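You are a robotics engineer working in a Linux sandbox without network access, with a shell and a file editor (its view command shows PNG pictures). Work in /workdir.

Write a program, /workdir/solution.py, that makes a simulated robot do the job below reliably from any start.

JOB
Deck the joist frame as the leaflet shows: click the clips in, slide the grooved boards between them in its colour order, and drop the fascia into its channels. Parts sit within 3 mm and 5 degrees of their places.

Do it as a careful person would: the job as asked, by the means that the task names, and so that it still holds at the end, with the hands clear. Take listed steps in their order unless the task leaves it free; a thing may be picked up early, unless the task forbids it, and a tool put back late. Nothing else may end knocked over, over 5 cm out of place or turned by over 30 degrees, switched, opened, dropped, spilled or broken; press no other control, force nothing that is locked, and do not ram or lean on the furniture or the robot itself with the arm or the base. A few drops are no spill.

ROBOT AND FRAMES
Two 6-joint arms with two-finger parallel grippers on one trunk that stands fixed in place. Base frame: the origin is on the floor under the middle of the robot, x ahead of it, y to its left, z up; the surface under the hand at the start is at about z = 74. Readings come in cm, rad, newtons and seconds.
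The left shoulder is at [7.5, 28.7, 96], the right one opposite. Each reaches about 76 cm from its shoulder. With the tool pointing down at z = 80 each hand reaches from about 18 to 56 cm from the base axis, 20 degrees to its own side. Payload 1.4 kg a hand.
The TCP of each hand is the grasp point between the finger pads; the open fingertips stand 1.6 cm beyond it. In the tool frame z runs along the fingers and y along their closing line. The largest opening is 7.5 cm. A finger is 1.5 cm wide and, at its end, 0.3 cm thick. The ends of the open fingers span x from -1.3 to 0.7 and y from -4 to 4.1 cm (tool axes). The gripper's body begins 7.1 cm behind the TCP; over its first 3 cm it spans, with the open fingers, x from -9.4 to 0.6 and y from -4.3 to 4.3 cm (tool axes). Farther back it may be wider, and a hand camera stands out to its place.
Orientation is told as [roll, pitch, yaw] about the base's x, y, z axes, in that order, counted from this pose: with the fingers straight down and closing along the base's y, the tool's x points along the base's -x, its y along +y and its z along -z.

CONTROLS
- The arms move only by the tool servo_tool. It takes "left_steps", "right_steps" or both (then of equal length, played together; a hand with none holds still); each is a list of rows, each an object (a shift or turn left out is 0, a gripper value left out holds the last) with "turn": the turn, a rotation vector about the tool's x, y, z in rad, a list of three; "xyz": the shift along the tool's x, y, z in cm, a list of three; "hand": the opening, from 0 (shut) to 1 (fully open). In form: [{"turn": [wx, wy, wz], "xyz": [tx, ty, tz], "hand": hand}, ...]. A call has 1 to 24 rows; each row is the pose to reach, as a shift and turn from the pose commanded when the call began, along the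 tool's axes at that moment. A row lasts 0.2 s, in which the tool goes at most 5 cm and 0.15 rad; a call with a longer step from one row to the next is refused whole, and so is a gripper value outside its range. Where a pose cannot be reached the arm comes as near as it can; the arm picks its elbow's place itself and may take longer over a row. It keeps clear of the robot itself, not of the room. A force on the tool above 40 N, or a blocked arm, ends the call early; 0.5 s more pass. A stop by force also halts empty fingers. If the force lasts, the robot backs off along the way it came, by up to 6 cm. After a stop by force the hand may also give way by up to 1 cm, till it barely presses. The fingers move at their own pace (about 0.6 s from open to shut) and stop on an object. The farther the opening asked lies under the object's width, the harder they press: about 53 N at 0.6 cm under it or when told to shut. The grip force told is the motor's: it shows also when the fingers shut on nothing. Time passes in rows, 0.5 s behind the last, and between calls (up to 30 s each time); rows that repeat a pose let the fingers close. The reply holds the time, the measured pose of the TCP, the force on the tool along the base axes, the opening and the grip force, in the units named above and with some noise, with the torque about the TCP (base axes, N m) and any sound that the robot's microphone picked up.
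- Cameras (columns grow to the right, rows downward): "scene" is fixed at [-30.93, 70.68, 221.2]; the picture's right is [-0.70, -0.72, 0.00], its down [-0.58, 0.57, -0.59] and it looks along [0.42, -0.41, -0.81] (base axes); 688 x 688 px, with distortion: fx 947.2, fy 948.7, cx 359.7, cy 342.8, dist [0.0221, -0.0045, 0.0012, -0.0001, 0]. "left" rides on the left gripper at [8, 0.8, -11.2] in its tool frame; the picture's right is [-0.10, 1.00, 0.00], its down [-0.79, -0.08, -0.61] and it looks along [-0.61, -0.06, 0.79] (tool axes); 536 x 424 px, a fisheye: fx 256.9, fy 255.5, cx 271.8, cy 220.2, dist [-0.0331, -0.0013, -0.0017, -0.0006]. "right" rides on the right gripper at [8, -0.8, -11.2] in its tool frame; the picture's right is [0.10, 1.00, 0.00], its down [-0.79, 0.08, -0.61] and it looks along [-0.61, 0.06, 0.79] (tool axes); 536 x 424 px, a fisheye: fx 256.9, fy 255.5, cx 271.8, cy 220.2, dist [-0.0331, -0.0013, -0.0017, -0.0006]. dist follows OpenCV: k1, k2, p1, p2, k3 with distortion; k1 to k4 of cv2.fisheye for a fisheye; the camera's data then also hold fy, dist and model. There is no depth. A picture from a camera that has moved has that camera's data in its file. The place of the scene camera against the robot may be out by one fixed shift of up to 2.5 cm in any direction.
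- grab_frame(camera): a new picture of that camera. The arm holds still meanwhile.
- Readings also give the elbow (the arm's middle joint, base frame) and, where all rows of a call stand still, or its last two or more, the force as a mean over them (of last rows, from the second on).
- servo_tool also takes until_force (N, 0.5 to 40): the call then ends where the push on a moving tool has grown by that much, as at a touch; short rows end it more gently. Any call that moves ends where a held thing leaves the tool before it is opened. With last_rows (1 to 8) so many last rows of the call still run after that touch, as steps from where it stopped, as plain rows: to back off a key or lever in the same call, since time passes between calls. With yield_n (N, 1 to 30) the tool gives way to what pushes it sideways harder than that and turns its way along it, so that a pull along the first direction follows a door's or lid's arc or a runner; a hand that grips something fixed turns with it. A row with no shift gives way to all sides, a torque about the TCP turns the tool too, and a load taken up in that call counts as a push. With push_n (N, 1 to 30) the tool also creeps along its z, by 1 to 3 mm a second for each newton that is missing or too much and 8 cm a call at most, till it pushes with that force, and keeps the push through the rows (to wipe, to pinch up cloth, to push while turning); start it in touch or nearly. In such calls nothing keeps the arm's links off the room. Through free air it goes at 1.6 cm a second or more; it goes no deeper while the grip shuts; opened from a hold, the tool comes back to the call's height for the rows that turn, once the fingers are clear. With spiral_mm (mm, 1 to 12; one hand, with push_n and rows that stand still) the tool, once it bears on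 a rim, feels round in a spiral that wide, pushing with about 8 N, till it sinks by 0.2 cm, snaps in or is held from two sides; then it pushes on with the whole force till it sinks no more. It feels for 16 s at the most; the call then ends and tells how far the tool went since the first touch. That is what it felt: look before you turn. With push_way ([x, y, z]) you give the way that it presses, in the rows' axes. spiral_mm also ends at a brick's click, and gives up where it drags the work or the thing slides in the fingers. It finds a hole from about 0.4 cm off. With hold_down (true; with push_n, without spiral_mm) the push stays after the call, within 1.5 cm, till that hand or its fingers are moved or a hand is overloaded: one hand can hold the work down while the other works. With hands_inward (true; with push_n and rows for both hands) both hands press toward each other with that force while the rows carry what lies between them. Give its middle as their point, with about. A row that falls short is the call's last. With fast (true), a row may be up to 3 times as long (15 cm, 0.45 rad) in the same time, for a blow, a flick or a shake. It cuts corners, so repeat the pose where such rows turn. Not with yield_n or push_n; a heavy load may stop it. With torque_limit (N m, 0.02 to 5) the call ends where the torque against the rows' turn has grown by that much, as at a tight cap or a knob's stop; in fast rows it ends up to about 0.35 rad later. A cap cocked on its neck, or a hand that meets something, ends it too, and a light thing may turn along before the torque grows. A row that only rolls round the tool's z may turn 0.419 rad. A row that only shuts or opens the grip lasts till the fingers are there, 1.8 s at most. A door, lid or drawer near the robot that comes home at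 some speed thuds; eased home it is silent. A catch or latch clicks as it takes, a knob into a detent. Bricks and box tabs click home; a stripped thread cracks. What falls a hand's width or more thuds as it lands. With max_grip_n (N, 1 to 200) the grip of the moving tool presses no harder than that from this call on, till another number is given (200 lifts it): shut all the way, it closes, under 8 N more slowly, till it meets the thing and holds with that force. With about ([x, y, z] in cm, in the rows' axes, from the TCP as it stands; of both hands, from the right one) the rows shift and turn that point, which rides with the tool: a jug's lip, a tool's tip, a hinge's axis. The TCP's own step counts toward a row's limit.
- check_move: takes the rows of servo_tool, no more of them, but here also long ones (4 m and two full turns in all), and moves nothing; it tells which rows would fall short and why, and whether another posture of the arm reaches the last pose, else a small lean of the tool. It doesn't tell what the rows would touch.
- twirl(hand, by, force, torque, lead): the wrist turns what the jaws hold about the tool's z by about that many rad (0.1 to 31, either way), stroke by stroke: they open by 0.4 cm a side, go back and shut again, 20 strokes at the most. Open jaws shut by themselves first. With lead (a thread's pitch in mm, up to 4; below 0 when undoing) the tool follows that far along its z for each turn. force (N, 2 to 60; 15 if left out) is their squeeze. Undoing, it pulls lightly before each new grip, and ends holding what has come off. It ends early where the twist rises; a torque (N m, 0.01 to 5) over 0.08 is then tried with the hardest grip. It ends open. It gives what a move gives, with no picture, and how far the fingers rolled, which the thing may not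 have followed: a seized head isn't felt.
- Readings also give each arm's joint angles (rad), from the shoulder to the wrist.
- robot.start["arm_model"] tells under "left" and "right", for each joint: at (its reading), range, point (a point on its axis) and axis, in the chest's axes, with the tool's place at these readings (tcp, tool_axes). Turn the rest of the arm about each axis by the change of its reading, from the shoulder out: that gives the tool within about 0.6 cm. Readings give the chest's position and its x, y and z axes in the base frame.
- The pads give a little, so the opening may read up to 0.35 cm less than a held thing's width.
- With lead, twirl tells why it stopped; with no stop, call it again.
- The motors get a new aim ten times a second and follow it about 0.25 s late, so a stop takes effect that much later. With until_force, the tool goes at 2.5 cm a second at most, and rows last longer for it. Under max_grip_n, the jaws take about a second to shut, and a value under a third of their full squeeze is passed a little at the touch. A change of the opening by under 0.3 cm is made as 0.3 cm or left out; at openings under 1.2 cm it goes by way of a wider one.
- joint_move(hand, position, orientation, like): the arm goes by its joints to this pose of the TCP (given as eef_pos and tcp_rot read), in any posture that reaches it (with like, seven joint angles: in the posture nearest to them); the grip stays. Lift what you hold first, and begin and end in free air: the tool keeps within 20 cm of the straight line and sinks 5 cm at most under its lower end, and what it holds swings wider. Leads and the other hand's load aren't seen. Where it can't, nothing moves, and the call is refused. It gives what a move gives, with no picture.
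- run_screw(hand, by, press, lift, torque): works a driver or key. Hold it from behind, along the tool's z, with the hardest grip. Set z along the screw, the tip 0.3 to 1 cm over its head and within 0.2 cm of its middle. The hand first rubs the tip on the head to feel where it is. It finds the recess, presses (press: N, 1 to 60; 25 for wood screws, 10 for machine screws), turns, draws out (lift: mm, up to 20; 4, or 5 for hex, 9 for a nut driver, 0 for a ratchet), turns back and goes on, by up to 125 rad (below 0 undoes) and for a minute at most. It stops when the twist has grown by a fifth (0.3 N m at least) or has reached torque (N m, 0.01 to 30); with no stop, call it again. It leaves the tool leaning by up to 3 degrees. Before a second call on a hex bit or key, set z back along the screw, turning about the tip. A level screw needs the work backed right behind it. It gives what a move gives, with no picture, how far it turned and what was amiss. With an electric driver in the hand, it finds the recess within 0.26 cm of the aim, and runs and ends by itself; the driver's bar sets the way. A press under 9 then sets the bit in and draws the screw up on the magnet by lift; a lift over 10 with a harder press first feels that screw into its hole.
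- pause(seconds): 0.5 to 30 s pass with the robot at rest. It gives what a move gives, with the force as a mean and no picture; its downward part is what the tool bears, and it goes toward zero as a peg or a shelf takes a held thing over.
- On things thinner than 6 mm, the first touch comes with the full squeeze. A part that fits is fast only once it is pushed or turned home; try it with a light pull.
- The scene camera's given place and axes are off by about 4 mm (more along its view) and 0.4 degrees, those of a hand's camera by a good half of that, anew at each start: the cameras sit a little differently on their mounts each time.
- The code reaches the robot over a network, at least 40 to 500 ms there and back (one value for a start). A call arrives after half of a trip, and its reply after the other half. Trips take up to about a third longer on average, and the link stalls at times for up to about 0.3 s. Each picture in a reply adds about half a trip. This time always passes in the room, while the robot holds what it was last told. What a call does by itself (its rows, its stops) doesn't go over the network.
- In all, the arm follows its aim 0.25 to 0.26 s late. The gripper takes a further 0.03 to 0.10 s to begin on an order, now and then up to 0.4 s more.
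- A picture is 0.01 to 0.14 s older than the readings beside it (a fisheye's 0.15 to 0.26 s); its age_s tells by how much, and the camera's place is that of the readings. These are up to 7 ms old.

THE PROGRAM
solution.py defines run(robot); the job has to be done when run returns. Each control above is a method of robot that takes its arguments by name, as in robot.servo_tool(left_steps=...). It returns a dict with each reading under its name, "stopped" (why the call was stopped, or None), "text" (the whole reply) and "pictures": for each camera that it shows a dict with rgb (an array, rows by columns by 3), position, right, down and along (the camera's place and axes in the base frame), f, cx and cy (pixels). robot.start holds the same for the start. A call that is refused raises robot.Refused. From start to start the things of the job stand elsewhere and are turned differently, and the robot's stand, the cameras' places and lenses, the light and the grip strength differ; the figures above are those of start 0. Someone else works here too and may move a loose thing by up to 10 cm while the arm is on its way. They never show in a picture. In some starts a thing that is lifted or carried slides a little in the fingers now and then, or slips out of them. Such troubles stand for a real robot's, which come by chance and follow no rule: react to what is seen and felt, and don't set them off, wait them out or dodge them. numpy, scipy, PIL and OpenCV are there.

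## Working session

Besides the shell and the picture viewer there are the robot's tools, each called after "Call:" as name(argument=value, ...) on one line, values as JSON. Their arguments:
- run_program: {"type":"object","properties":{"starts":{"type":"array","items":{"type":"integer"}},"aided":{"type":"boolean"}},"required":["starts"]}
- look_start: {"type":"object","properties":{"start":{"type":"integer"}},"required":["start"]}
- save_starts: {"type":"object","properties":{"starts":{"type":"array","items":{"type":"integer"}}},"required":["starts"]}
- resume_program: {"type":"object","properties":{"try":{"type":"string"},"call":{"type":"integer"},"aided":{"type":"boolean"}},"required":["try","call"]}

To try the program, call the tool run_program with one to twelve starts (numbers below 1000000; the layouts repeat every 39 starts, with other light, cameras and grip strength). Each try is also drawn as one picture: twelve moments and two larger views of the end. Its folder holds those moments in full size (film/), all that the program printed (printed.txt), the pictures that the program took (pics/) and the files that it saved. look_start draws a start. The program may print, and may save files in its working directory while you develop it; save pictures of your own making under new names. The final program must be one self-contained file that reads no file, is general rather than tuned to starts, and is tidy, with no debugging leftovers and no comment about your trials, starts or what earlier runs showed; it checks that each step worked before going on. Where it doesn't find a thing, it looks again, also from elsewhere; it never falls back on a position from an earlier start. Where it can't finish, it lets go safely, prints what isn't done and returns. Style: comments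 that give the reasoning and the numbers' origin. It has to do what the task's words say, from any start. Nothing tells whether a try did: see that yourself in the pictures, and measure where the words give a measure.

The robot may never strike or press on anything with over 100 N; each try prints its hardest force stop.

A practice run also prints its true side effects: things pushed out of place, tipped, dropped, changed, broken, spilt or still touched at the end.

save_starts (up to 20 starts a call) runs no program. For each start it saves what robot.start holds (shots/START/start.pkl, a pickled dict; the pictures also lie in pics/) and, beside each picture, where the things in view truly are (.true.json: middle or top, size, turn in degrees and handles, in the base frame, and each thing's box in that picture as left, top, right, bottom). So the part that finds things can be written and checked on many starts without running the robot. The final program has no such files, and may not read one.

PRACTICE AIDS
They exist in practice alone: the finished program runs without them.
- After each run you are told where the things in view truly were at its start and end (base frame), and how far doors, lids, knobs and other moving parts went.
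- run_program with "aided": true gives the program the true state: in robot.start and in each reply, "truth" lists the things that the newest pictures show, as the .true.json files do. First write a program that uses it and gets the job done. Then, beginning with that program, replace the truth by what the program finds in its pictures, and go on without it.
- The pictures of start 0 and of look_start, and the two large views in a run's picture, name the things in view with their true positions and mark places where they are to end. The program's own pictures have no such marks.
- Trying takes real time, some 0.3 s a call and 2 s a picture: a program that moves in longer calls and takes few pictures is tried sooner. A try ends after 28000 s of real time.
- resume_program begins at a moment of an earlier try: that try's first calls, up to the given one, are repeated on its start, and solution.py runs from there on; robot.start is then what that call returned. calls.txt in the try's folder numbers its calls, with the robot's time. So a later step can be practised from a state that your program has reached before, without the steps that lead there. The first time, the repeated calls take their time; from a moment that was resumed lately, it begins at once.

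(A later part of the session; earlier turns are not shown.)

```bash
cd /workdir; cat > tr.py <<'E'
import json,pickle,numpy as np
def truth(i):
    T={}
    for c in ['scene','left','right']:
        for t in json.load(open(f'shots/{i}/pics/000_{c}.true.json'))['things']:
            T[(t['name'],tuple(t['centre']))]=t
    return list(T.values())
if __name__=='__main__':
  for i in range(42):
    T=truth(i)
    d=pickle.load(open(f'shots/{i}/start.pkl','rb'))
    s=f'{i:2d} '
    for n in ['grey','beige','red','white','clip holder']:
        for t in T:
            if t['name'].startswith(n): s+=f"{n[:4]} {t['centre'][0]:5.1f},{t['centre'][1]:5.1f},{t['centre'][2]:4.1f} {t['yaw']:5.0f} | "
    names=set(t['name'] for t in T)
    print(s,len(T),d['left_eef_pos'],d['right_eef_pos'], [n for n in names if not any(k in n for k in ['grooved','fascia','clip'])])
E
python tr.py
```

```text
 0 grey  67.3, 26.1,75.2   -98 | beig  59.8, 37.0,75.2   -91 | red  35.6, 23.7,75.2    30 | whit  32.8,-18.6,77.7  -101 | clip  44.7,-23.8,75.0   -84 |  13 [26.23, 7.44, 99.01] [28.67, -17.06, 101.79] []
 1 grey  54.5, 26.0,75.2   -96 | beig  67.2, 35.1,75.2   -98 | red  34.0, 25.9,75.2   -14 | whit  33.8,-10.9,77.7   -68 | clip  52.0,-19.5,75.0   -98 |  15 [26.23, 7.78, 98.94] [24.82, -47.84, 98.96] ['folded blue t-shirt']
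 2 grey  52.5, 23.2,75.2   -91 | beig  56.6, 33.4,75.2   -80 | red  30.3, 19.3,75.2  -166 | whit  28.1,-19.4,77.7   -83 | clip  42.8,-30.3,75.0   -78 |  15 [27.27, 2.59, 101.22] [20.98, -50.61, 103.38] ['folded blue t-shirt']
 3 grey  47.0, 27.7,75.2   -82 | beig  51.9, 38.5,75.2   -93 | red  25.1, 28.2,75.2   -22 | whit  23.6,-23.0,77.7   -80 | clip  36.0,-19.0,75.0   -86 |  14 [26.83, 5.48, 99.03] [29.83, -15.22, 101.83] ['deck leaflet']
 4 grey  55.1, 32.5,75.2   -78 | beig  64.8, 42.7,75.2   -98 | red  35.0, 32.4,75.2    -1 | whit  27.4, -7.6,77.7   -90 |  14 [25.88, 8.51, 99.02] [25.51, -46.97, 102.02] ['folded blue t-shirt']
 5 grey  46.1, 33.2,75.2   -94 | beig  55.3, 44.5,75.2   -87 | red  26.1, 31.7,75.2    -4 | whit  25.0, -5.4,77.7   -88 | clip  40.6,-17.8,75.0  -130 |  14 [29.8, 15.44, 99.09] [29.82, -15.06, 98.97] ['deck leaflet']
 6 grey  45.6, 21.7,75.2   -78 | beig  56.4, 31.6,75.2   -92 | red  26.8, 21.3,75.2   -25 | whit  28.1,-26.2,77.7  -101 | clip  47.0,-30.5,75.0   -76 |  15 [27.05, 4.44, 99.03] [20.52, -51.91, 98.93] ['folded blue t-shirt']
 7 grey  64.2, 30.3,75.2   -96 | beig  53.3, 44.6,75.2    33 | red  32.0, 35.9,75.2     8 | whit  36.0, -9.5,77.7   -85 | clip  50.9,-20.6,75.0   -95 |  15 [31.32, 11.59, 99.04] [25.66, -47.39, 99.14] ['folded blue t-shirt']
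 8 grey  60.9, 27.0,75.2   -79 | beig  57.9, 39.8,75.2   -91 | red  38.9, 31.4,75.2   139 | whit  35.5,-16.6,77.7  -109 | clip  48.0,-24.0,75.0   -88 |  15 [26.15, 8.21, 102.52] [23.92, -48.96, 101.18] ['folded blue t-shirt']
 9 grey  49.5, 36.5,75.2   -71 | beig  49.6, 50.0,75.2   -93 | red  29.5, 42.3,75.2   -18 | whit  29.9, -3.2,77.7  -103 | clip  47.4,-15.8,75.0   -61 |  15 [29.3, 15.85, 101.64] [27.1, -44.7, 98.74] ['folded blue t-shirt']
10 grey  63.1, 26.1,75.2   -89 | beig  64.3, 37.9,75.2   -87 | red  42.8, 31.8,75.2   172 | whit  35.0,-22.7,77.7   -86 | clip  50.6,-23.2,75.0   -71 |  15 [26.16, 6.58, 99.04] [23.74, -49.09, 98.98] ['folded blue t-shirt']
11 grey  63.3, 19.1,75.2   -89 | beig  62.1, 28.2,75.2   -77 | red  40.1, 16.9,75.2    21 | whit  38.4,-32.1,77.7   -67 |  14 [27.1, 2.52, 98.99] [20.21, -51.99, 98.95] ['folded blue t-shirt']
12 grey  68.7, 27.1,75.2   -94 | beig  59.2, 36.4,75.2   -79 | red  34.8, 27.7,75.2   -10 | whit  40.2,-30.4,77.7  -111 | clip  53.1,-27.0,75.0   -92 |  15 [27.39, 3.89, 99.14] [35.16, -25.17, 98.99] ['folded blue t-shirt']
13 grey  50.6, 25.6,75.2   -83 | beig  59.9, 35.3,75.2    99 | red  29.4, 20.9,75.2    29 | whit  28.3,-20.7,77.7   -98 | clip  43.8,-21.2,75.0  -127 |  15 [25.85, 8.17, 99.06] [32.42, -22.64, 99.01] ['folded blue t-shirt']
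14 grey  45.2, 26.1,75.2   -90 | beig  57.8, 35.4,75.2  -102 | red  27.1, 19.8,75.2    11 | whit  20.4,-14.8,77.7   -87 | clip  41.2,-20.5,75.0  -104 |  15 [26.13, 8.46, 98.94] [24.02, -48.91, 98.87] ['folded blue t-shirt']
15 grey  52.3, 16.8,75.2   -98 | beig  52.1, 29.4,75.2   -89 | red  25.5, 16.5,75.2   -30 | whit  20.8,-22.6,77.7  -100 | clip  38.4,-32.5,75.0   -63 |  15 [27.27, -0.18, 99.11] [30.14, -31.95, 99.0] ['folded blue t-shirt', 'deck leaflet']
16 grey  65.9, 17.6,75.2   -80 | beig  57.1, 28.8,75.2   -91 | red  36.0, 13.6,75.2   161 | whit  32.4,-34.8,77.7   -88 | clip  46.8,-33.3,75.0   -56 |  13 [27.16, 0.65, 99.14] [31.35, -23.97, 101.68] []
17 grey  62.7, 22.9,75.2   -88 | beig  62.8, 33.9,75.2   -85 | red  42.9, 29.1,75.2    22 | whit  28.6,-23.3,77.7   -95 | clip  49.2,-25.9,75.0   -97 |  13 [27.51, 3.76, 99.24] [34.97, -25.71, 99.01] []
18 grey  55.5, 20.1,75.2   -81 | beig  64.0, 32.7,75.2    82 | red  34.6, 24.2,75.2   -25 | whit  29.5,-27.8,77.7   -91 |  14 [27.14, 4.01, 99.02] [21.76, -50.31, 102.38] ['folded blue t-shirt']
19 grey  56.6, 25.5,75.2   -94 | beig  56.0, 36.5,75.2  -108 | red  38.2, 28.1,75.2    22 | whit  43.2,-25.7,77.7   -98 |  14 [26.47, 6.46, 99.05] [23.85, -49.12, 98.86] ['folded blue t-shirt']
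20 grey  45.9, 26.6,75.2   -93 | beig  45.3, 35.7,75.2   -91 | red  25.7, 22.2,75.2    13 | whit  24.2,-18.5,77.7   -92 | clip  35.7,-21.7,75.0   -99 |  15 [27.04, 4.44, 98.96] [34.07, -25.63, 101.67] ['folded blue t-shirt']
21 grey  56.7, 18.4,75.2   -86 | beig  61.2, 28.3,75.2   -83 | red  31.5, 12.5,75.2    18 | whit  34.9,-20.6,77.7   -62 | clip  52.2,-36.0,75.0  -116 |  15 [27.45, 0.8, 99.05] [20.28, -51.86, 101.55] ['folded blue t-shirt']
22 grey  44.4, 20.9,75.2   -96 | beig  43.7, 30.4,75.2   -89 | red  22.4, 25.3,75.2     7 | whit  26.7,-27.6,77.7  -122 | clip  46.1,-31.7,75.0   -86 |  13 [27.26, 2.56, 99.05] [29.98, -25.64, 102.81] []
23 grey  44.9, 27.2,75.2   -87 | beig  43.7, 39.5,75.2   -89 | red  29.2, 21.3,75.2     3 | whit  23.9,-27.3,77.7  -110 | clip  38.4,-22.5,75.0   -68 |  15 [27.41, 3.66, 99.0] [32.34, -22.66, 99.03] ['folded blue t-shirt']
24 grey  50.3, 20.7,75.2   -87 | beig  55.5, 32.1,75.2  -114 | red  30.2, 28.8,75.2     3 | whit  26.3,-20.9,77.7  -107 | clip  38.5,-26.7,75.0   -93 |  13 [26.68, 5.7, 99.04] [32.76, -27.38, 102.55] []
25 grey  61.4, 23.9,75.2   -89 | beig  55.1, 34.8,75.2   -87 | red  41.1, 27.0,75.2     7 | whit  35.8,-16.3,77.7   -85 | clip  52.0,-30.1,75.0   -79 |  15 [26.23, 7.53, 101.33] [22.55, -50.42, 99.11] ['folded blue t-shirt']
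26 grey  55.2, 37.1,75.2   -82 | beig  58.4, 49.8,75.2   -94 | red  33.6, 31.2,75.2   -10 | whit  27.7, -5.3,77.7   -71 | clip  42.0,-11.5,75.0   -98 |  15 [30.42, 13.62, 99.03] [27.6, -43.83, 101.08] ['folded blue t-shirt']
27 grey  58.7, 26.5,75.2   -94 | beig  60.8, 36.7,75.2    91 | red  38.5, 34.7,75.2   -37 | whit  36.8,-16.2,77.7   -95 | clip  52.1,-21.8,75.0  -110 |  13 [31.31, 11.93, 98.98] [27.67, -18.92, 102.36] []
28 grey  49.0, 15.6,75.2   -85 | beig  56.5, 29.8,75.2   -87 | red  29.0, 17.9,75.2    16 | whit  28.8,-30.0,77.7   -83 | clip  50.5,-33.7,75.0  -111 |  15 [27.29, -1.13, 99.09] [18.94, -52.48, 99.04] ['folded blue t-shirt']
29 grey  47.7, 32.5,75.2   -89 | beig  48.0, 42.7,75.2  -101 | red  23.8, 26.0,75.2   -15 | whit  24.8,-14.0,77.7  -103 | clip  42.2,-16.7,75.0   -67 |  14 [31.58, 11.21, 99.03] [30.2, -14.89, 99.17] ['deck leaflet']
30 grey  46.2, 31.5,75.2   -97 | beig  50.8, 41.1,75.2   -93 | red  32.9, 37.4,75.2     0 | whit  23.6,-16.8,77.7   -82 | clip  39.2,-17.8,75.0   -74 |  13 [26.07, 8.45, 99.02] [30.23, -14.29, 98.99] []
31 grey  48.4, 31.8,75.2  -101 | beig  49.3, 42.2,75.2   -96 | red  28.5, 37.9,75.2    17 | whit  26.3, -8.3,77.7   -60 | clip  49.1,-18.7,75.0  -105 |  15 [26.55, 7.58, 101.51] [25.92, -46.69, 98.98] ['folded blue t-shirt']
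32 grey  61.5, 20.8,75.2   -95 | beig  67.4, 31.0,75.2  -103 | red  37.5, 27.1,75.2   -62 | whit  30.6,-24.2,77.7   -86 | clip  45.9,-29.3,75.0   -74 |  15 [27.21, 3.59, 99.06] [21.47, -51.17, 98.99] ['folded blue t-shirt']
33 grey  59.1, 25.7,75.2   -81 | beig  59.4, 37.6,75.2   103 | red  37.5, 22.5,75.2    99 | whit  33.8,-17.6,77.7   -75 | clip  49.2,-22.4,75.0  -109 |  15 [25.98, 8.45, 99.04] [24.02, -48.81, 101.27] ['folded blue t-shirt']
34 grey  51.4, 32.9,75.2   -87 | beig  62.9, 42.4,75.2   -78 | red  29.2, 39.0,75.2    24 | whit  26.5, -7.3,77.7   -91 | clip  42.2,-21.4,75.0  -104 |  15 [30.92, 12.44, 99.03] [25.58, -47.18, 98.88] ['folded blue t-shirt']
35 grey  50.6, 21.6,75.2   -95 | beig  54.9, 31.9,75.2  -105 | red  22.8, 16.4,75.2     9 | whit  27.3,-25.6,77.7   -90 | clip  39.4,-31.8,75.0   -74 |  15 [27.4, 1.17, 99.03] [33.62, -26.08, 99.01] ['folded blue t-shirt', 'deck leaflet']
36 grey  45.7, 17.4,75.2   -88 | beig  51.2, 27.6,75.2  -109 | red  30.0, 21.3,75.2   -10 | whit  24.9,-25.5,77.7   -61 | clip  42.2,-34.9,75.0  -105 |  16 [27.22, -0.51, 99.08] [30.64, -37.91, 99.0] ['folded blue t-shirt', 'deck leaflet']
37 grey  50.7, 38.4,75.2   -87 | beig  50.1, 49.0,75.2   -89 | red  32.1, 39.4,75.2  -136 | whit  29.0,-14.9,77.7   -98 | clip  48.4,-10.3,75.0   -88 |  16 [30.67, 12.87, 99.03] [27.47, -44.85, 98.78] ['folded blue t-shirt', 'deck leaflet']
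38 grey  57.3, 21.1,75.2   -84 | beig  54.2, 30.2,75.2   -93 | red  34.9, 15.9,75.2     5 | whit  33.5,-17.7,77.7   -65 | clip  50.9,-28.2,75.0   -95 |  13 [27.14, 5.3, 98.17] [30.38, -25.11, 98.98] []
39 grey  67.3, 26.1,75.2   -98 | beig  59.8, 37.1,75.2   -91 | red  35.6, 23.8,75.2    30 | whit  32.8,-18.5,77.7  -101 | clip  44.7,-23.7,75.0   -83 |  15 [26.6, 5.74, 99.01] [23.68, -48.91, 98.84] ['folded blue t-shirt']
40 grey  54.5, 26.0,75.2   -96 | beig  67.2, 35.1,75.2   -98 | red  34.0, 25.9,75.2   -14 | whit  33.8,-10.9,77.7   -68 | clip  52.0,-19.5,75.0   -98 |  15 [30.83, 12.19, 99.05] [24.93, -47.8, 98.94] ['folded blue t-shirt']
41 grey  52.5, 23.2,75.2   -91 | beig  56.6, 33.4,75.2   -80 | red  30.3, 19.3,75.2  -166 | whit  28.1,-19.4,77.7   -83 | clip  42.8,-30.3,75.0   -78 |  13 [26.92, 5.2, 99.04] [31.85, -23.31, 99.0] []
```

View /workdir/runs/004_start4/pics/000_scene.png

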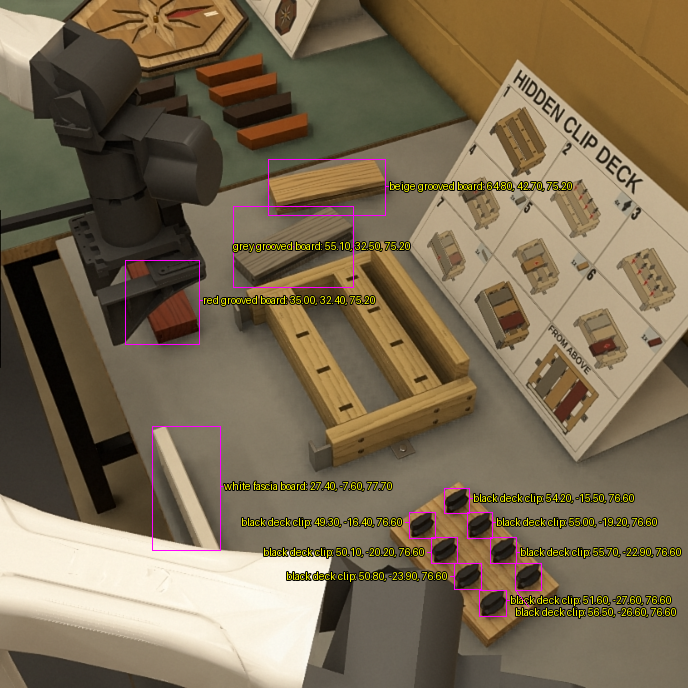

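```bash
cd /workdir; cat > lib.py <<'E'
import json, pickle, numpy as np, cv2
from PIL import Image
from scipy.spatial.transform import Rotation as Rot
def load(path):
    d=json.load(open(path.replace('.png','.json')))
    d['rgb']=np.array(Image.open(path).convert('RGB'))
    return d
def camR(c): return np.array([c['right'],c['down'],c['along']],float).T
def proj_c(c,P):
    P=np.atleast_2d(P); k=c['dist']
    if c['model']=='fisheye':
        r=np.hypot(P[:,0],P[:,1]); t=np.arctan2(r,P[:,2]); t2=t*t
        s=t*(1+t2*(k[0]+t2*(k[1]+t2*(k[2]+t2*k[3]))))/np.maximum(r,1e-9)
        x,y=P[:,0]*s,P[:,1]*s
    else:
        a,b=P[:,0]/P[:,2],P[:,1]/P[:,2]; r2=a*a+b*b
        s=1+r2*(k[0]+r2*(k[1]+r2*k[4]))
        x=a*s+2*k[2]*a*b+k[3]*(r2+2*a*a); y=b*s+k[2]*(r2+2*b*b)+2*k[3]*a*b
    return np.stack([c['f']*x+c['cx'],c['fy']*y+c['cy']],1)
def proj(c,P): return proj_c(c,(np.atleast_2d(P)-np.array(c['position']))@camR(c))
def rays_c(c,uv):
    uv=np.atleast_2d(np.array(uv,float)); k=c['dist']
    x=(uv[:,0]-c['cx'])/c['f']; y=(uv[:,1]-c['cy'])/c['fy']
    if c['model']=='fisheye':
        d=np.hypot(x,y); t=d.copy()
        for _ in range(8):
            t2=t*t; t=d/(1+t2*(k[0]+t2*(k[1]+t2*(k[2]+t2*k[3]))))
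        s=np.sin(t)/np.maximum(d,1e-9)
        return np.stack([x*s,y*s,np.cos(t)],1)
    p=cv2.undistortPoints(np.stack([x,y],1)[:,None],np.eye(3),np.array(k,float))[:,0]
    v=np.c_[p,np.ones(len(p))]; return v/np.linalg.norm(v,axis=1)[:,None]
def rays(c,uv): return rays_c(c,uv)@camR(c).T
def hit(c,uv,z):
    r=rays(c,uv); p=np.array(c['position']); return p+r*((z-p[2])/r[:,2])[:,None]
def ortho(c,z,x0,x1,y0,y1,s=10):
    # top view: up is +x, left is +y
    X,Y=np.meshgrid(np.arange(x1,x0,-1/s),np.arange(y1,y0,-1/s),indexing='ij')
    uv=proj(c,np.stack([X.ravel(),Y.ravel(),np.full(X.size,z)],1)).astype(np.float32)
    return cv2.remap(c['rgb'],uv[:,0].reshape(X.shape),uv[:,1].reshape(X.shape),cv2.INTER_CUBIC)
def zoom(path,box,k,out,rot=False,gain=1):
    im=Image.open(path).convert('RGB').crop(box); im=im.resize((im.width*k,im.height*k),Image.BICUBIC)
    if gain!=1: im=Image.fromarray((255*(np.array(im)/255.)**(1/gain)).astype(np.uint8))
    if rot: im=im.rotate(180)
    im.save(out)
def sheet(ims,cols,out):
    ims=[Image.fromarray(i) if isinstance(i,np.ndarray) else i for i in ims]
    w=max(i.width for i in ims); h=max(i.height for i in ims)
    W=Image.new('RGB',(w*cols,h*((len(ims)+cols-1)//cols)))
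    for j,i in enumerate(ims): W.paste(i,((j%cols)*w,(j//cols)*h))
    W.save(out)
E
python -c "
from lib import *
c=load('shots/4/pics/000_scene.png')
print(hit(c,[(282,302),(302,334),(323,370),(345,408),(352,278),(373,309),(395,342),(419,379)],78.5).round(1))
print(hit(c,[(407,243),(578,461)],74).round(1))
ims=[]
for i in range(12,39):
    c=load(f'shots/{i}/pics/000_scene.png')
    ims.append(ortho(c,76,15,85,-45,55,3.4))
sheet(ims,4,'v/o.png')
"
```

```text
[[48.6 20.4 78.5]
 [48.7 14.  78.5]
 [48.7  7.3 78.5]
 [48.6  0.8 78.5]
 [58.8 20.5 78.5]
 [58.8 14.1 78.5]
 [58.8  7.7 78.5]
 [58.7  1.  78.5]]
[[ 71.2  28.   74. ]
 [ 71.8 -15.2  74. ]]
```

View /workdir/v/o.png

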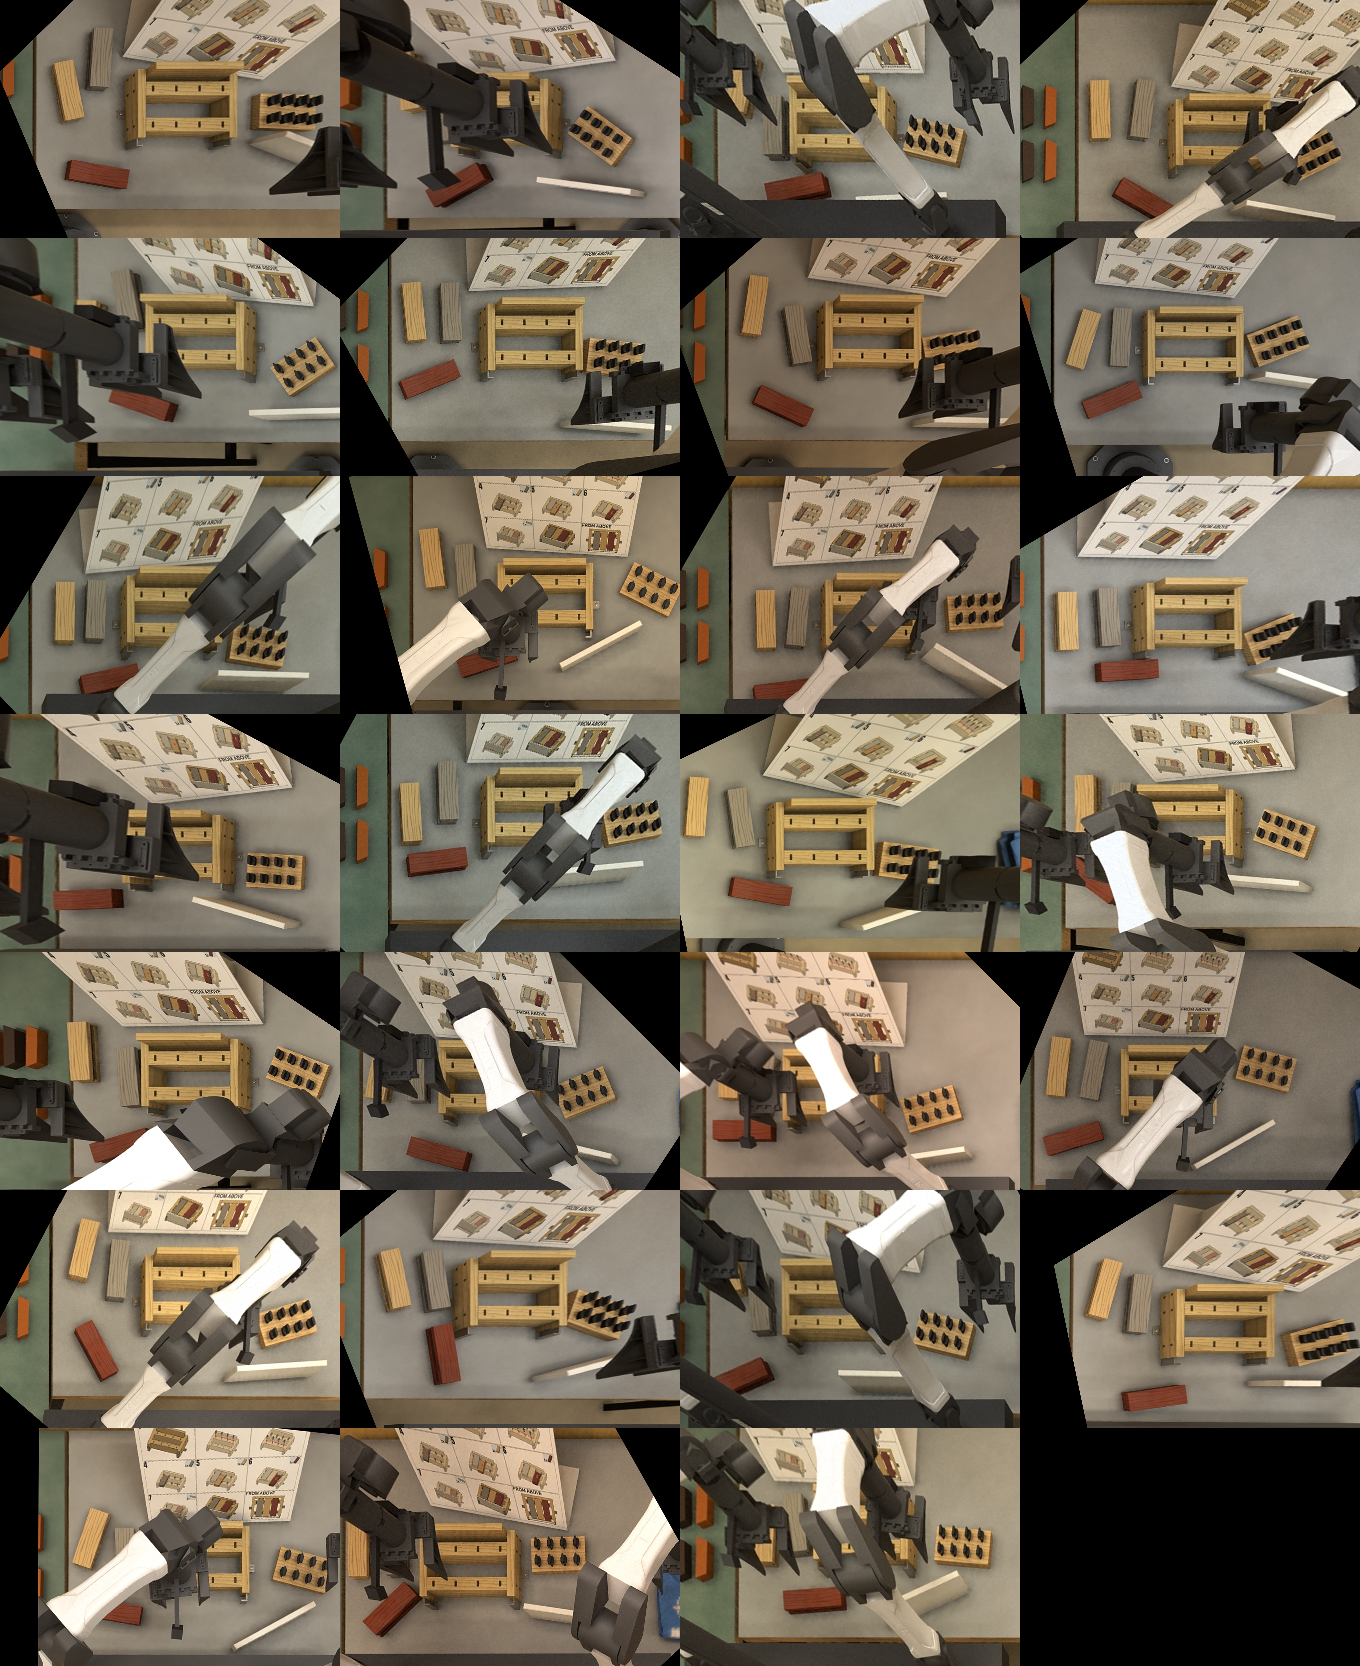

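```bash
cd /workdir; cat > base0.py <<'E'
import numpy as np, cv2, pickle
from scipy.spatial.transform import Rotation as Rot
R0=np.diag([-1.,1,-1])
def rpy2R(a): return Rot.from_euler('xyz',a).as_matrix()@R0
def ori(roll=0,pitch=0,yaw=0): return rpy2R(np.radians([roll,pitch,yaw]))
class Arm:
    def __init__(s,robot,side):
        s.robot=robot; s.side=side; s.read(robot.start); s.cp=s.p.copy(); s.cR=s.R.copy()
    def read(s,r):
        s.r=r; s.p=np.array(r[s.side+'_eef_pos']); s.R=rpy2R(r[s.side+'_tcp_rot']); s.F=np.array(r[s.side+'_wrist_force']); s.gap=r[s.side+'_finger_gap']
    def go(s,p,R=None,hand=None,v=3.,w=0.12,hold=0,**kw):
        p=np.array(p,float); R=s.cR if R is None else R
        while True:
            d=s.cR.T@(p-s.cp); a=Rot.from_matrix(s.cR.T@R).as_rotvec()
            n=max(1,int(np.ceil(max(np.linalg.norm(d)/v,np.linalg.norm(a)/w))))
            m=min(n,24-hold)
            rows=[{'xyz':(d*k/n).tolist(),'turn':(a*k/n).tolist()} for k in range(1,m+1)]
            if hand is not None:
                for r in rows: r['hand']=hand
            rows+=[rows[-1]]*hold
            r=s.robot.servo_tool(**{s.side+'_steps':rows},**kw); s.read(r)
            s.cp=s.cp+s.cR@d*m/n; s.cR=s.cR@Rot.from_rotvec(a*m/n).as_matrix()
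            print(s.side,'t',r['time_s'],'cmd',s.cp.round(2),'err',(s.p-s.cp).round(2),np.degrees(Rot.from_matrix(s.R@s.cR.T).as_rotvec()).round(2),'F',s.F,'gap',s.gap,r['stopped'],list(r['pictures']))
            if m==n or r['stopped']: return r
    def pic(s):
        r=s.robot.grab_frame(camera=s.side); return r['pictures'][s.side]
E
cat base0.py > solution.py; cat >> solution.py <<'E'
def run(robot):
    L=Arm(robot,'left'); R=Arm(robot,'right')
    r=L.go([35,10,99],ori()); print(r['text']); print(r.keys())
    r=robot.grab_frame(camera='left'); print(r['text']); print(r.keys())
    # leaflet
    for y in (20,8,-2):
        for z,x in ((99,60),(90,60)):
            L.go([x,y,z+4],ori(0,-50,0),hold=2); L.pic()
    L.go([50,10,100],ori(0,-20,0))
    L.go([53,10,92],ori(0,0,0),hold=2); L.pic()
    L.go([48,10,86],ori(0,0,0),hold=2); L.pic()
    L.go([43,21,84],ori(0,0,0),hold=2); L.pic()
    L.go([36,10,84],ori(0,-20,0),hold=2); L.pic()
    L.go([38,22,90],ori(0,0,0),hold=2)
    L.go([41,32,81],ori(0,-30,0),hold=2); L.pic()
    L.go([35,35,99],ori(0,0,0),hold=2)
    R.go([50,-22,95],ori(0,0,0),hold=2); R.pic()
    R.go([50,-22,84],ori(0,0,0),hold=2); R.pic()
    R.go([50,-22,84],ori(0,0,0),hand=0.2,hold=4); R.pic()
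    R.go([50,-22,84],ori(0,0,0),hand=0.0,hold=4); R.pic()
    R.go([50,-22,82],ori(0,-35,0),hand=1,hold=4); R.pic()
    R.go([50,-22,90],ori(0,0,0),hand=1,hold=4)
    R.go([53,-22,83],ori(0,-20,70),hand=1,hold=4); R.pic()
    R.go([53,-6,85],ori(0,-20,70),hand=1,hold=4); R.pic()
    robot.grab_frame(camera='scene')
E
```

```text
(no output)
```

Call:
run_program(starts=[4], aided=true)

```text
start 4: the program ran to its end; ended at 50 s after 43 calls; force stops 0; side effects: none; picture: runs/005_start4/film.png
truly, at the start (base frame, cm): grey grooved board middle [55.1, 32.5, 75.2], turned -78.0 degrees; beige grooved board middle [64.8, 42.7, 75.2], turned -98.0 degrees; red grooved board middle [35.0, 32.4, 75.2], turned -1.0 degrees; white fascia board middle [27.4, -7.6, 77.7], turned -90.0 degrees; black deck clip middle [49.3, -16.4, 76.6], turned -79.0 degrees; black deck clip middle [50.1, -20.2, 76.6], turned -79.0 degrees; black deck clip middle [50.8, -23.9, 76.6], turned -79.0 degrees; black deck clip middle [51.6, -27.6, 76.6], turned -79.0 degrees; black deck clip middle [54.2, -15.5, 76.6], turned -79.0 degrees; black deck clip middle [55.0, -19.2, 76.6], turned -79.0 degrees; black deck clip middle [55.7, -22.9, 76.6], turned -79.0 degrees; black deck clip middle [56.5, -26.6, 76.6], turned -79.0 degrees; folded blue t-shirt middle [44.7, -55.2, 77.1], turned -89.0 degrees; folded blue t-shirt middle [45.0, -54.8, 75.0], turned -91.0 degrees
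truly, at the end (base frame, cm): grey grooved board middle [55.1, 32.5, 75.2], turned -78.0 degrees; beige grooved board middle [64.8, 42.7, 75.2], turned -98.0 degrees; red grooved board middle [35.0, 32.4, 75.2], turned -1.0 degrees; white fascia board middle [27.4, -7.6, 77.7], turned -90.0 degrees; black deck clip middle [49.3, -16.4, 76.6], turned -79.0 degrees; black deck clip middle [50.1, -20.2, 76.6], turned -79.0 degrees; black deck clip middle [50.8, -23.9, 76.6], turned -79.0 degrees; black deck clip middle [51.6, -27.6, 76.6], turned -79.0 degrees; black deck clip middle [54.2, -15.5, 76.6], turned -79.0 degrees; black deck clip middle [55.0, -19.2, 76.6], turned -79.0 degrees; black deck clip middle [55.7, -22.9, 76.6], turned -79.0 degrees; black deck clip middle [56.5, -26.6, 76.6], turned -79.0 degrees; clip holder middle [52.9, -21.5, 75.0], turned -79.0 degrees; deck leaflet middle [80.0, 5.6, 87.3], turned -89.0 degrees; orange border piece middle [47.2, 58.9, 75.1], turned -1.0 degrees; brown border piece middle [47.2, 65.5, 75.1], turned 1.0 degrees
n
dict_keys(['stopped', 'text', 'taken', 'truth', 'pictures'])
left t 4.6 cmd [ 60.  20. 103.] err [0.07 0.03 0.22] [-0.07 -0.31  0.14] F [ 1.1 -1.1  1.7] gap 7.5 None []
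left t 6.3 cmd [60. 20. 94.] err [-0.04  0.05  0.44] [-0.11 -0.48  0.21] F [ 0.  -0.8  0.6] gap 7.5 None []
left t 8.4 cmd [ 60.   8. 103.] err [0.04 0.18 0.17] [-0.26 -0.19 -0.36] F [-7.   4.5 -2.3] gap 7.5 None []
left t 10.1 cmd [60.  8. 94.] err [0.12 0.1  0.23] [-0.26 -0.19 -0.19] F [ 1.3 -0.4  0.2] gap 7.5 None []
left t 11.6 cmd [ 60.  -2. 103.] err [ 0.01  2.8  -3.18] [ 0.45  0.89 -0.28] F [ 2.1 -1.4  0.7] gap 7.5 None []
left t 13.3 cmd [60. -2. 94.] err [-0.06  2.67 -2.32] [-0.18 -0.13 -0.22] F [-5.   4.1 -0.8] gap 7.5 None []
left t 15.3 cmd [ 50.  10. 100.] err [ 0.04  2.51 -2.53] [ 0.27 -0.11 -0.02] F [-7.2  2.7 -4.1] gap 7.5 None []
left t 16.3 cmd [53. 10. 92.] err [-2.06  2.62  1.37] [ 0.93 -9.57  0.25] F [ 5.1 -1.3  1. ] gap 7.5 None []
left t 18.0 cmd [48. 10. 86.] err [-0.96  3.    0.4 ] [  0.39 -10.43  -0.08] F [-4.6  1.5 -1.5] gap 7.5 None []
left t 20.1 cmd [43. 21. 84.] err [-0.14  2.59 -0.06] [  0.43 -10.6    0.32] F [0.8 0.2 0.3] gap 7.5 None []
left t 22.2 cmd [36. 10. 84.] err [ 0.03  2.43 -1.36] [ -0.13 -10.31  -0.33] F [ 0.7 -0.6 -0.1] gap 7.5 None []
left t 24.4 cmd [38. 22. 90.] err [-1.12  2.63 -0.89] [ -0.08 -11.     0.33] F [-0.6  1.1 -0.6] gap 7.5 None []
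left t 26.4 cmd [41. 32. 81.] err [ 0.52  2.56 -0.16] [  0.2  -10.79   0.25] F [1.7 0.  0.5] gap 7.5 None []
left t 28.9 cmd [35. 35. 99.] err [-2.83  2.47 -1.71] [ -0.49 -10.77   0.24] F [-0.9 -0.5 -0.9] gap 7.5 None []
right t 31.7 cmd [ 50. -22.  95.] err [-3.28 -3.57  1.06] [ 0.11 -0.52 -0.17] F [6.7 0.  2.3] gap 7.5 None []
right t 33.6 cmd [ 50. -22.  84.] err [-3.32 -3.42  1.27] [-0.   -0.57 -0.11] F [ 0.9  0.5 -0.7] gap 7.5 None []
right t 35.7 cmd [ 50. -22.  84.] err [-3.33 -3.44  1.04] [-0.11 -0.17 -0.  ] F [-0.9  0.   2.1] gap 1.46 None []
right t 37.6 cmd [ 50. -22.  84.] err [-3.33 -3.47  0.98] [-0.11 -0.17 -0.11] F [ 1.6  0.3 -0.2] gap 0.0 None []
right t 40.4 cmd [ 50. -22.  82.] err [-3.43 -3.44  0.67] [-0.09  0.51 -0.07] F [ 1.2  0.1 -0.4] gap 7.5 None []
right t 43.1 cmd [ 50. -22.  90.] err [-3.32 -3.36  0.99] [-0.29 -0.57 -0.  ] F [-1.9 -0.2 -0.5] gap 7.5 None []
right t 46.6 cmd [ 53. -22.  83.] err [-3.37 -3.44  1.21] [-0.44 -0.36 -0.1 ] F [-0.1  0.1  0. ] gap 7.5 None []
right t 49.4 cmd [53. -6. 85.] err [-3.41 -3.19  1.12] [ 0.25 -0.49  0.28] F [-0.9 -0.9  0.1] gap 7.5 None []
```

```bash
cd /workdir; ls runs/005_start4 runs/005_start4/*/; head -60 runs/005_start4/printed.txt | cut -c1-400; cat runs/005_start4/calls.txt | cut -c1-200 | head -50
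```

```text
runs/005_start4:
calls.txt
film
film.png
pics
printed.txt
solution.py

runs/005_start4/film/:
00_0s.png
01_6s.png
02_12s.png
03_18s.png
04_24s.png
05_32s.png
06_32s.png
07_38s.png
08_43s.png
09_49s.png
10_50s.png
11_50s.png

runs/005_start4/pics/:
000_left.json
000_left.png
000_right.json
000_right.png
000_scene.json
000_scene.png
002_left.json
002_left.png
004_left.json
004_left.png
007_left.json
007_left.png
009_left.json
009_left.png
011_left.json
011_left.png
014_left.json
014_left.png
016_left.json
016_left.png
019_left.json
019_left.png
022_left.json
022_left.png
024_left.json
024_left.png
026_left.json
026_left.png
030_left.json
030_left.png
034_right.json
034_right.png
036_right.json
036_right.png
038_right.json
038_right.png
041_right.json
041_right.png
043_right.json
043_right.png
047_right.json
047_right.png
050_right.json
050_right.png
051_scene.json
051_scene.png
left t 1.5 cmd [35. 10. 99.] err [-0.08  0.01 -0.14] [-0.11 -0.34  0.11] F [ 4.  -3.2  2.3] gap 7.5 None []
time_s: 1.5
left_eef_pos: [34.92, 10.01, 98.86]
left_tcp_rot: [-0.002, -0.006, 0.002]
left_wrist_force: [4.0, -3.2, 2.3]
left_wrist_torque: [0.02, 0.06, -0.02]
left_finger_gap: 7.5
left_gripper_force: 0.1
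left_joint angles: [0.541, 0.461, 0.0, 1.222, 1.454, 1.571, 0.543]
left_elbow: [17.81, 22.9, 119.7]
right_eef_pos: [25.51, -46.98, 102.02]
right_tcp_rot: [-0.024, 0.0, -0.005]
right_wrist_force: [0.6, -0.2, -0.5]
right_wrist_torque: [0.01, 0.01, -0.03]
right_finger_gap: 7.5
right_gripper_force: 0.0
right_joint angles: [-0.607, 0.077, 0.0, 1.587, 1.464, 1.592, -0.602]
right_elbow: [9.29, -32.3, 122.3]
left joints allow a turn about the tool's z of: [2.618, -1.571]
chest position: [0.01, 0.01, 95.99]
chest axes: [[1.0, 0.0, 0.0], [0.0, 1.0, 0.0], [0.0, 0.0, 1.0]]
dict_keys(['stopped', 'text', 'time_s', 'left_eef_pos', 'left_tcp_rot', 'left_wrist_force', 'left_wrist_torque', 'left_finger_gap', 'left_gripper_force', 'left_joint angles', 'left_elbow', 'right_eef_pos', 'right_tcp_rot', 'right_wrist_force', 'right_wrist_torque', 'right_finger_gap', 'right_gripper_force', 'right_joint angles', 'right_elbow', "left joints allow a turn about the tool's z of", 'che
taken
dict_keys(['stopped', 'text', 'taken', 'truth', 'pictures'])
left t 4.6 cmd [ 60.  20. 103.] err [0.07 0.03 0.22] [-0.07 -0.31  0.14] F [ 1.1 -1.1  1.7] gap 7.5 None []
left t 6.3 cmd [60. 20. 94.] err [-0.04  0.05  0.44] [-0.11 -0.48  0.21] F [ 0.  -0.8  0.6] gap 7.5 None []
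left t 8.4 cmd [ 60.   8. 103.] err [0.04 0.18 0.17] [-0.26 -0.19 -0.36] F [-7.   4.5 -2.3] gap 7.5 None []
left t 10.1 cmd [60.  8. 94.] err [0.12 0.1  0.23] [-0.26 -0.19 -0.19] F [ 1.3 -0.4  0.2] gap 7.5 None []
left t 11.6 cmd [ 60.  -2. 103.] err [ 0.01  2.8  -3.18] [ 0.45  0.89 -0.28] F [ 2.1 -1.4  0.7] gap 7.5 None []
left t 13.3 cmd [60. -2. 94.] err [-0.06  2.67 -2.32] [-0.18 -0.13 -0.22] F [-5.   4.1 -0.8] gap 7.5 None []
left t 15.3 cmd [ 50.  10. 100.] err [ 0.04  2.51 -2.53] [ 0.27 -0.11 -0.02] F [-7.2  2.7 -4.1] gap 7.5 None []
left t 16.3 cmd [53. 10. 92.] err [-2.06  2.62  1.37] [ 0.93 -9.57  0.25] F [ 5.1 -1.3  1. ] gap 7.5 None []
left t 18.0 cmd [48. 10. 86.] err [-0.96  3.    0.4 ] [  0.39 -10.43  -0.08] F [-4.6  1.5 -1.5] gap 7.5 None []
left t 20.1 cmd [43. 21. 84.] err [-0.14  2.59 -0.06] [  0.43 -10.6    0.32] F [0.8 0.2 0.3] gap 7.5 None []
left t 22.2 cmd [36. 10. 84.] err [ 0.03  2.43 -1.36] [ -0.13 -10.31  -0.33] F [ 0.7 -0.6 -0.1] gap 7.5 None []
left t 24.4 cmd [38. 22. 90.] err [-1.12  2.63 -0.89] [ -0.08 -11.     0.33] F [-0.6  1.1 -0.6] gap 7.5 None []
left t 26.4 cmd [41. 32. 81.] err [ 0.52  2.56 -0.16] [  0.2  -10.79   0.25] F [1.7 0.  0.5] gap 7.5 None []
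left t 28.9 cmd [35. 35. 99.] err [-2.83  2.47 -1.71] [ -0.49 -10.77   0.24] F [-0.9 -0.5 -0.9] gap 7.5 None []
right t 31.7 cmd [ 50. -22.  95.] err [-3.28 -3.57  1.06] [ 0.11 -0.52 -0.17] F [6.7 0.  2.3] gap 7.5 None []
right t 33.6 cmd [ 50. -22.  84.] err [-3.32 -3.42  1.27] [-0.   -0.57 -0.11] F [ 0.9  0.5 -0.7] gap 7.5 None []
right t 35.7 cmd [ 50. -22.  84.] err [-3.33 -3.44  1.04] [-0.11 -0.17 -0.  ] F [-0.9  0.   2.1] gap 1.46 None []
right t 37.6 cmd [ 50. -22.  84.] err [-3.33 -3.47  0.98] [-0.11 -0.17 -0.11] F [ 1.6  0.3 -0.2] gap 0.0 None []
right t 40.4 cmd [ 50. -22.  82.] err [-3.43 -3.44  0.67] [-0.09  0.51 -0.07] F [ 1.2  0.1 -0.4] gap 7.5 None []
right t 43.1 cmd [ 50. -22.  90.] err [-3.32 -3.36  0.99] [-0.29 -0.57 -0.  ] F [-1.9 -0.2 -0.5] gap 7.5 None []
right t 46.6 cmd [ 53. -22.  83.] err [-3.37 -3.44  1.21] [-0.44 -0.36 -0.1 ] F [-0.1  0.1  0. ] gap 7.5 None []
right t 49.4 cmd [53. -6. 85.] err [-3.41 -3.19  1.12] [ 0.25 -0.49  0.28] F [-0.9 -0.9  0.1] gap 7.5 None []
1 1.5 s servo_tool
2 1.6 s grab_frame
3 4.6 s servo_tool
4 4.7 s grab_frame
5 6.3 s servo_tool
6 6.4 s grab_frame
7 8.4 s servo_tool
8 8.5 s grab_frame
9 10.1 s servo_tool
10 10.2 s grab_frame
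11 11.6 s servo_tool
12 11.7 s grab_frame
13 13.3 s servo_tool
14 13.4 s grab_frame
15 15.3 s servo_tool
16 16.3 s servo_tool
17 16.4 s grab_frame
18 18.0 s servo_tool
19 18.1 s grab_frame
20 20.1 s servo_tool
21 20.2 s grab_frame
22 22.2 s servo_tool
23 22.3 s grab_frame
24 24.4 s servo_tool
25 26.4 s servo_tool
26 26.4 s grab_frame
27 28.9 s servo_tool
28 31.7 s servo_tool
29 31.8 s grab_frame
30 33.6 s servo_tool
31 33.7 s grab_frame
32 35.7 s servo_tool
33 35.8 s grab_frame
34 37.6 s servo_tool
35 37.7 s grab_frame
36 40.4 s servo_tool
37 40.4 s grab_frame
38 43.1 s servo_tool
39 46.6 s servo_tool
40 46.7 s grab_frame
41 49.4 s servo_tool
42 49.4 s grab_frame
43 49.6 s grab_frame
```

View /workdir/runs/005_start4/film.png

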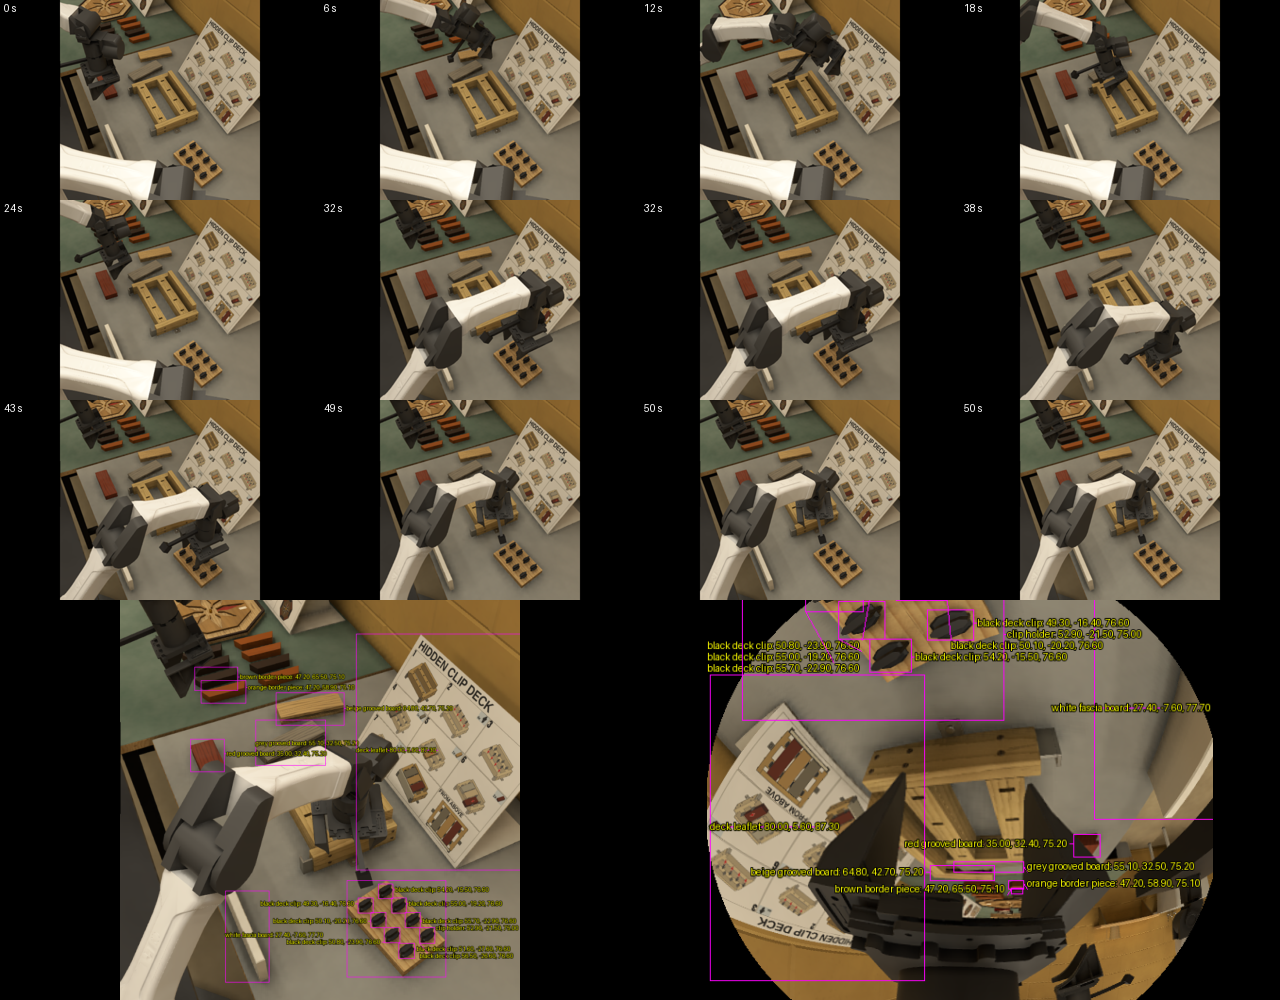

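```bash
cd /workdir; python -c "
from lib import *
import glob
fs=sorted(glob.glob('runs/005_start4/pics/*_left.png'))[1:]
print(fs)
sheet([Image.open(f).convert('RGB').rotate(180) for f in fs],3,'v/a.png')
fs=sorted(glob.glob('runs/005_start4/pics/*_right.png'))[1:]
print(fs)
sheet([Image.open(f).convert('RGB').rotate(180) for f in fs],3,'v/b.png')
"
```

```text
['runs/005_start4/pics/002_left.png', 'runs/005_start4/pics/004_left.png', 'runs/005_start4/pics/007_left.png', 'runs/005_start4/pics/009_left.png', 'runs/005_start4/pics/011_left.png', 'runs/005_start4/pics/014_left.png', 'runs/005_start4/pics/016_left.png', 'runs/005_start4/pics/019_left.png', 'runs/005_start4/pics/022_left.png', 'runs/005_start4/pics/024_left.png', 'runs/005_start4/pics/026_left.png', 'runs/005_start4/pics/030_left.png']
['runs/005_start4/pics/034_right.png', 'runs/005_start4/pics/036_right.png', 'runs/005_start4/pics/038_right.png', 'runs/005_start4/pics/041_right.png', 'runs/005_start4/pics/043_right.png', 'runs/005_start4/pics/047_right.png', 'runs/005_start4/pics/050_right.png']
```

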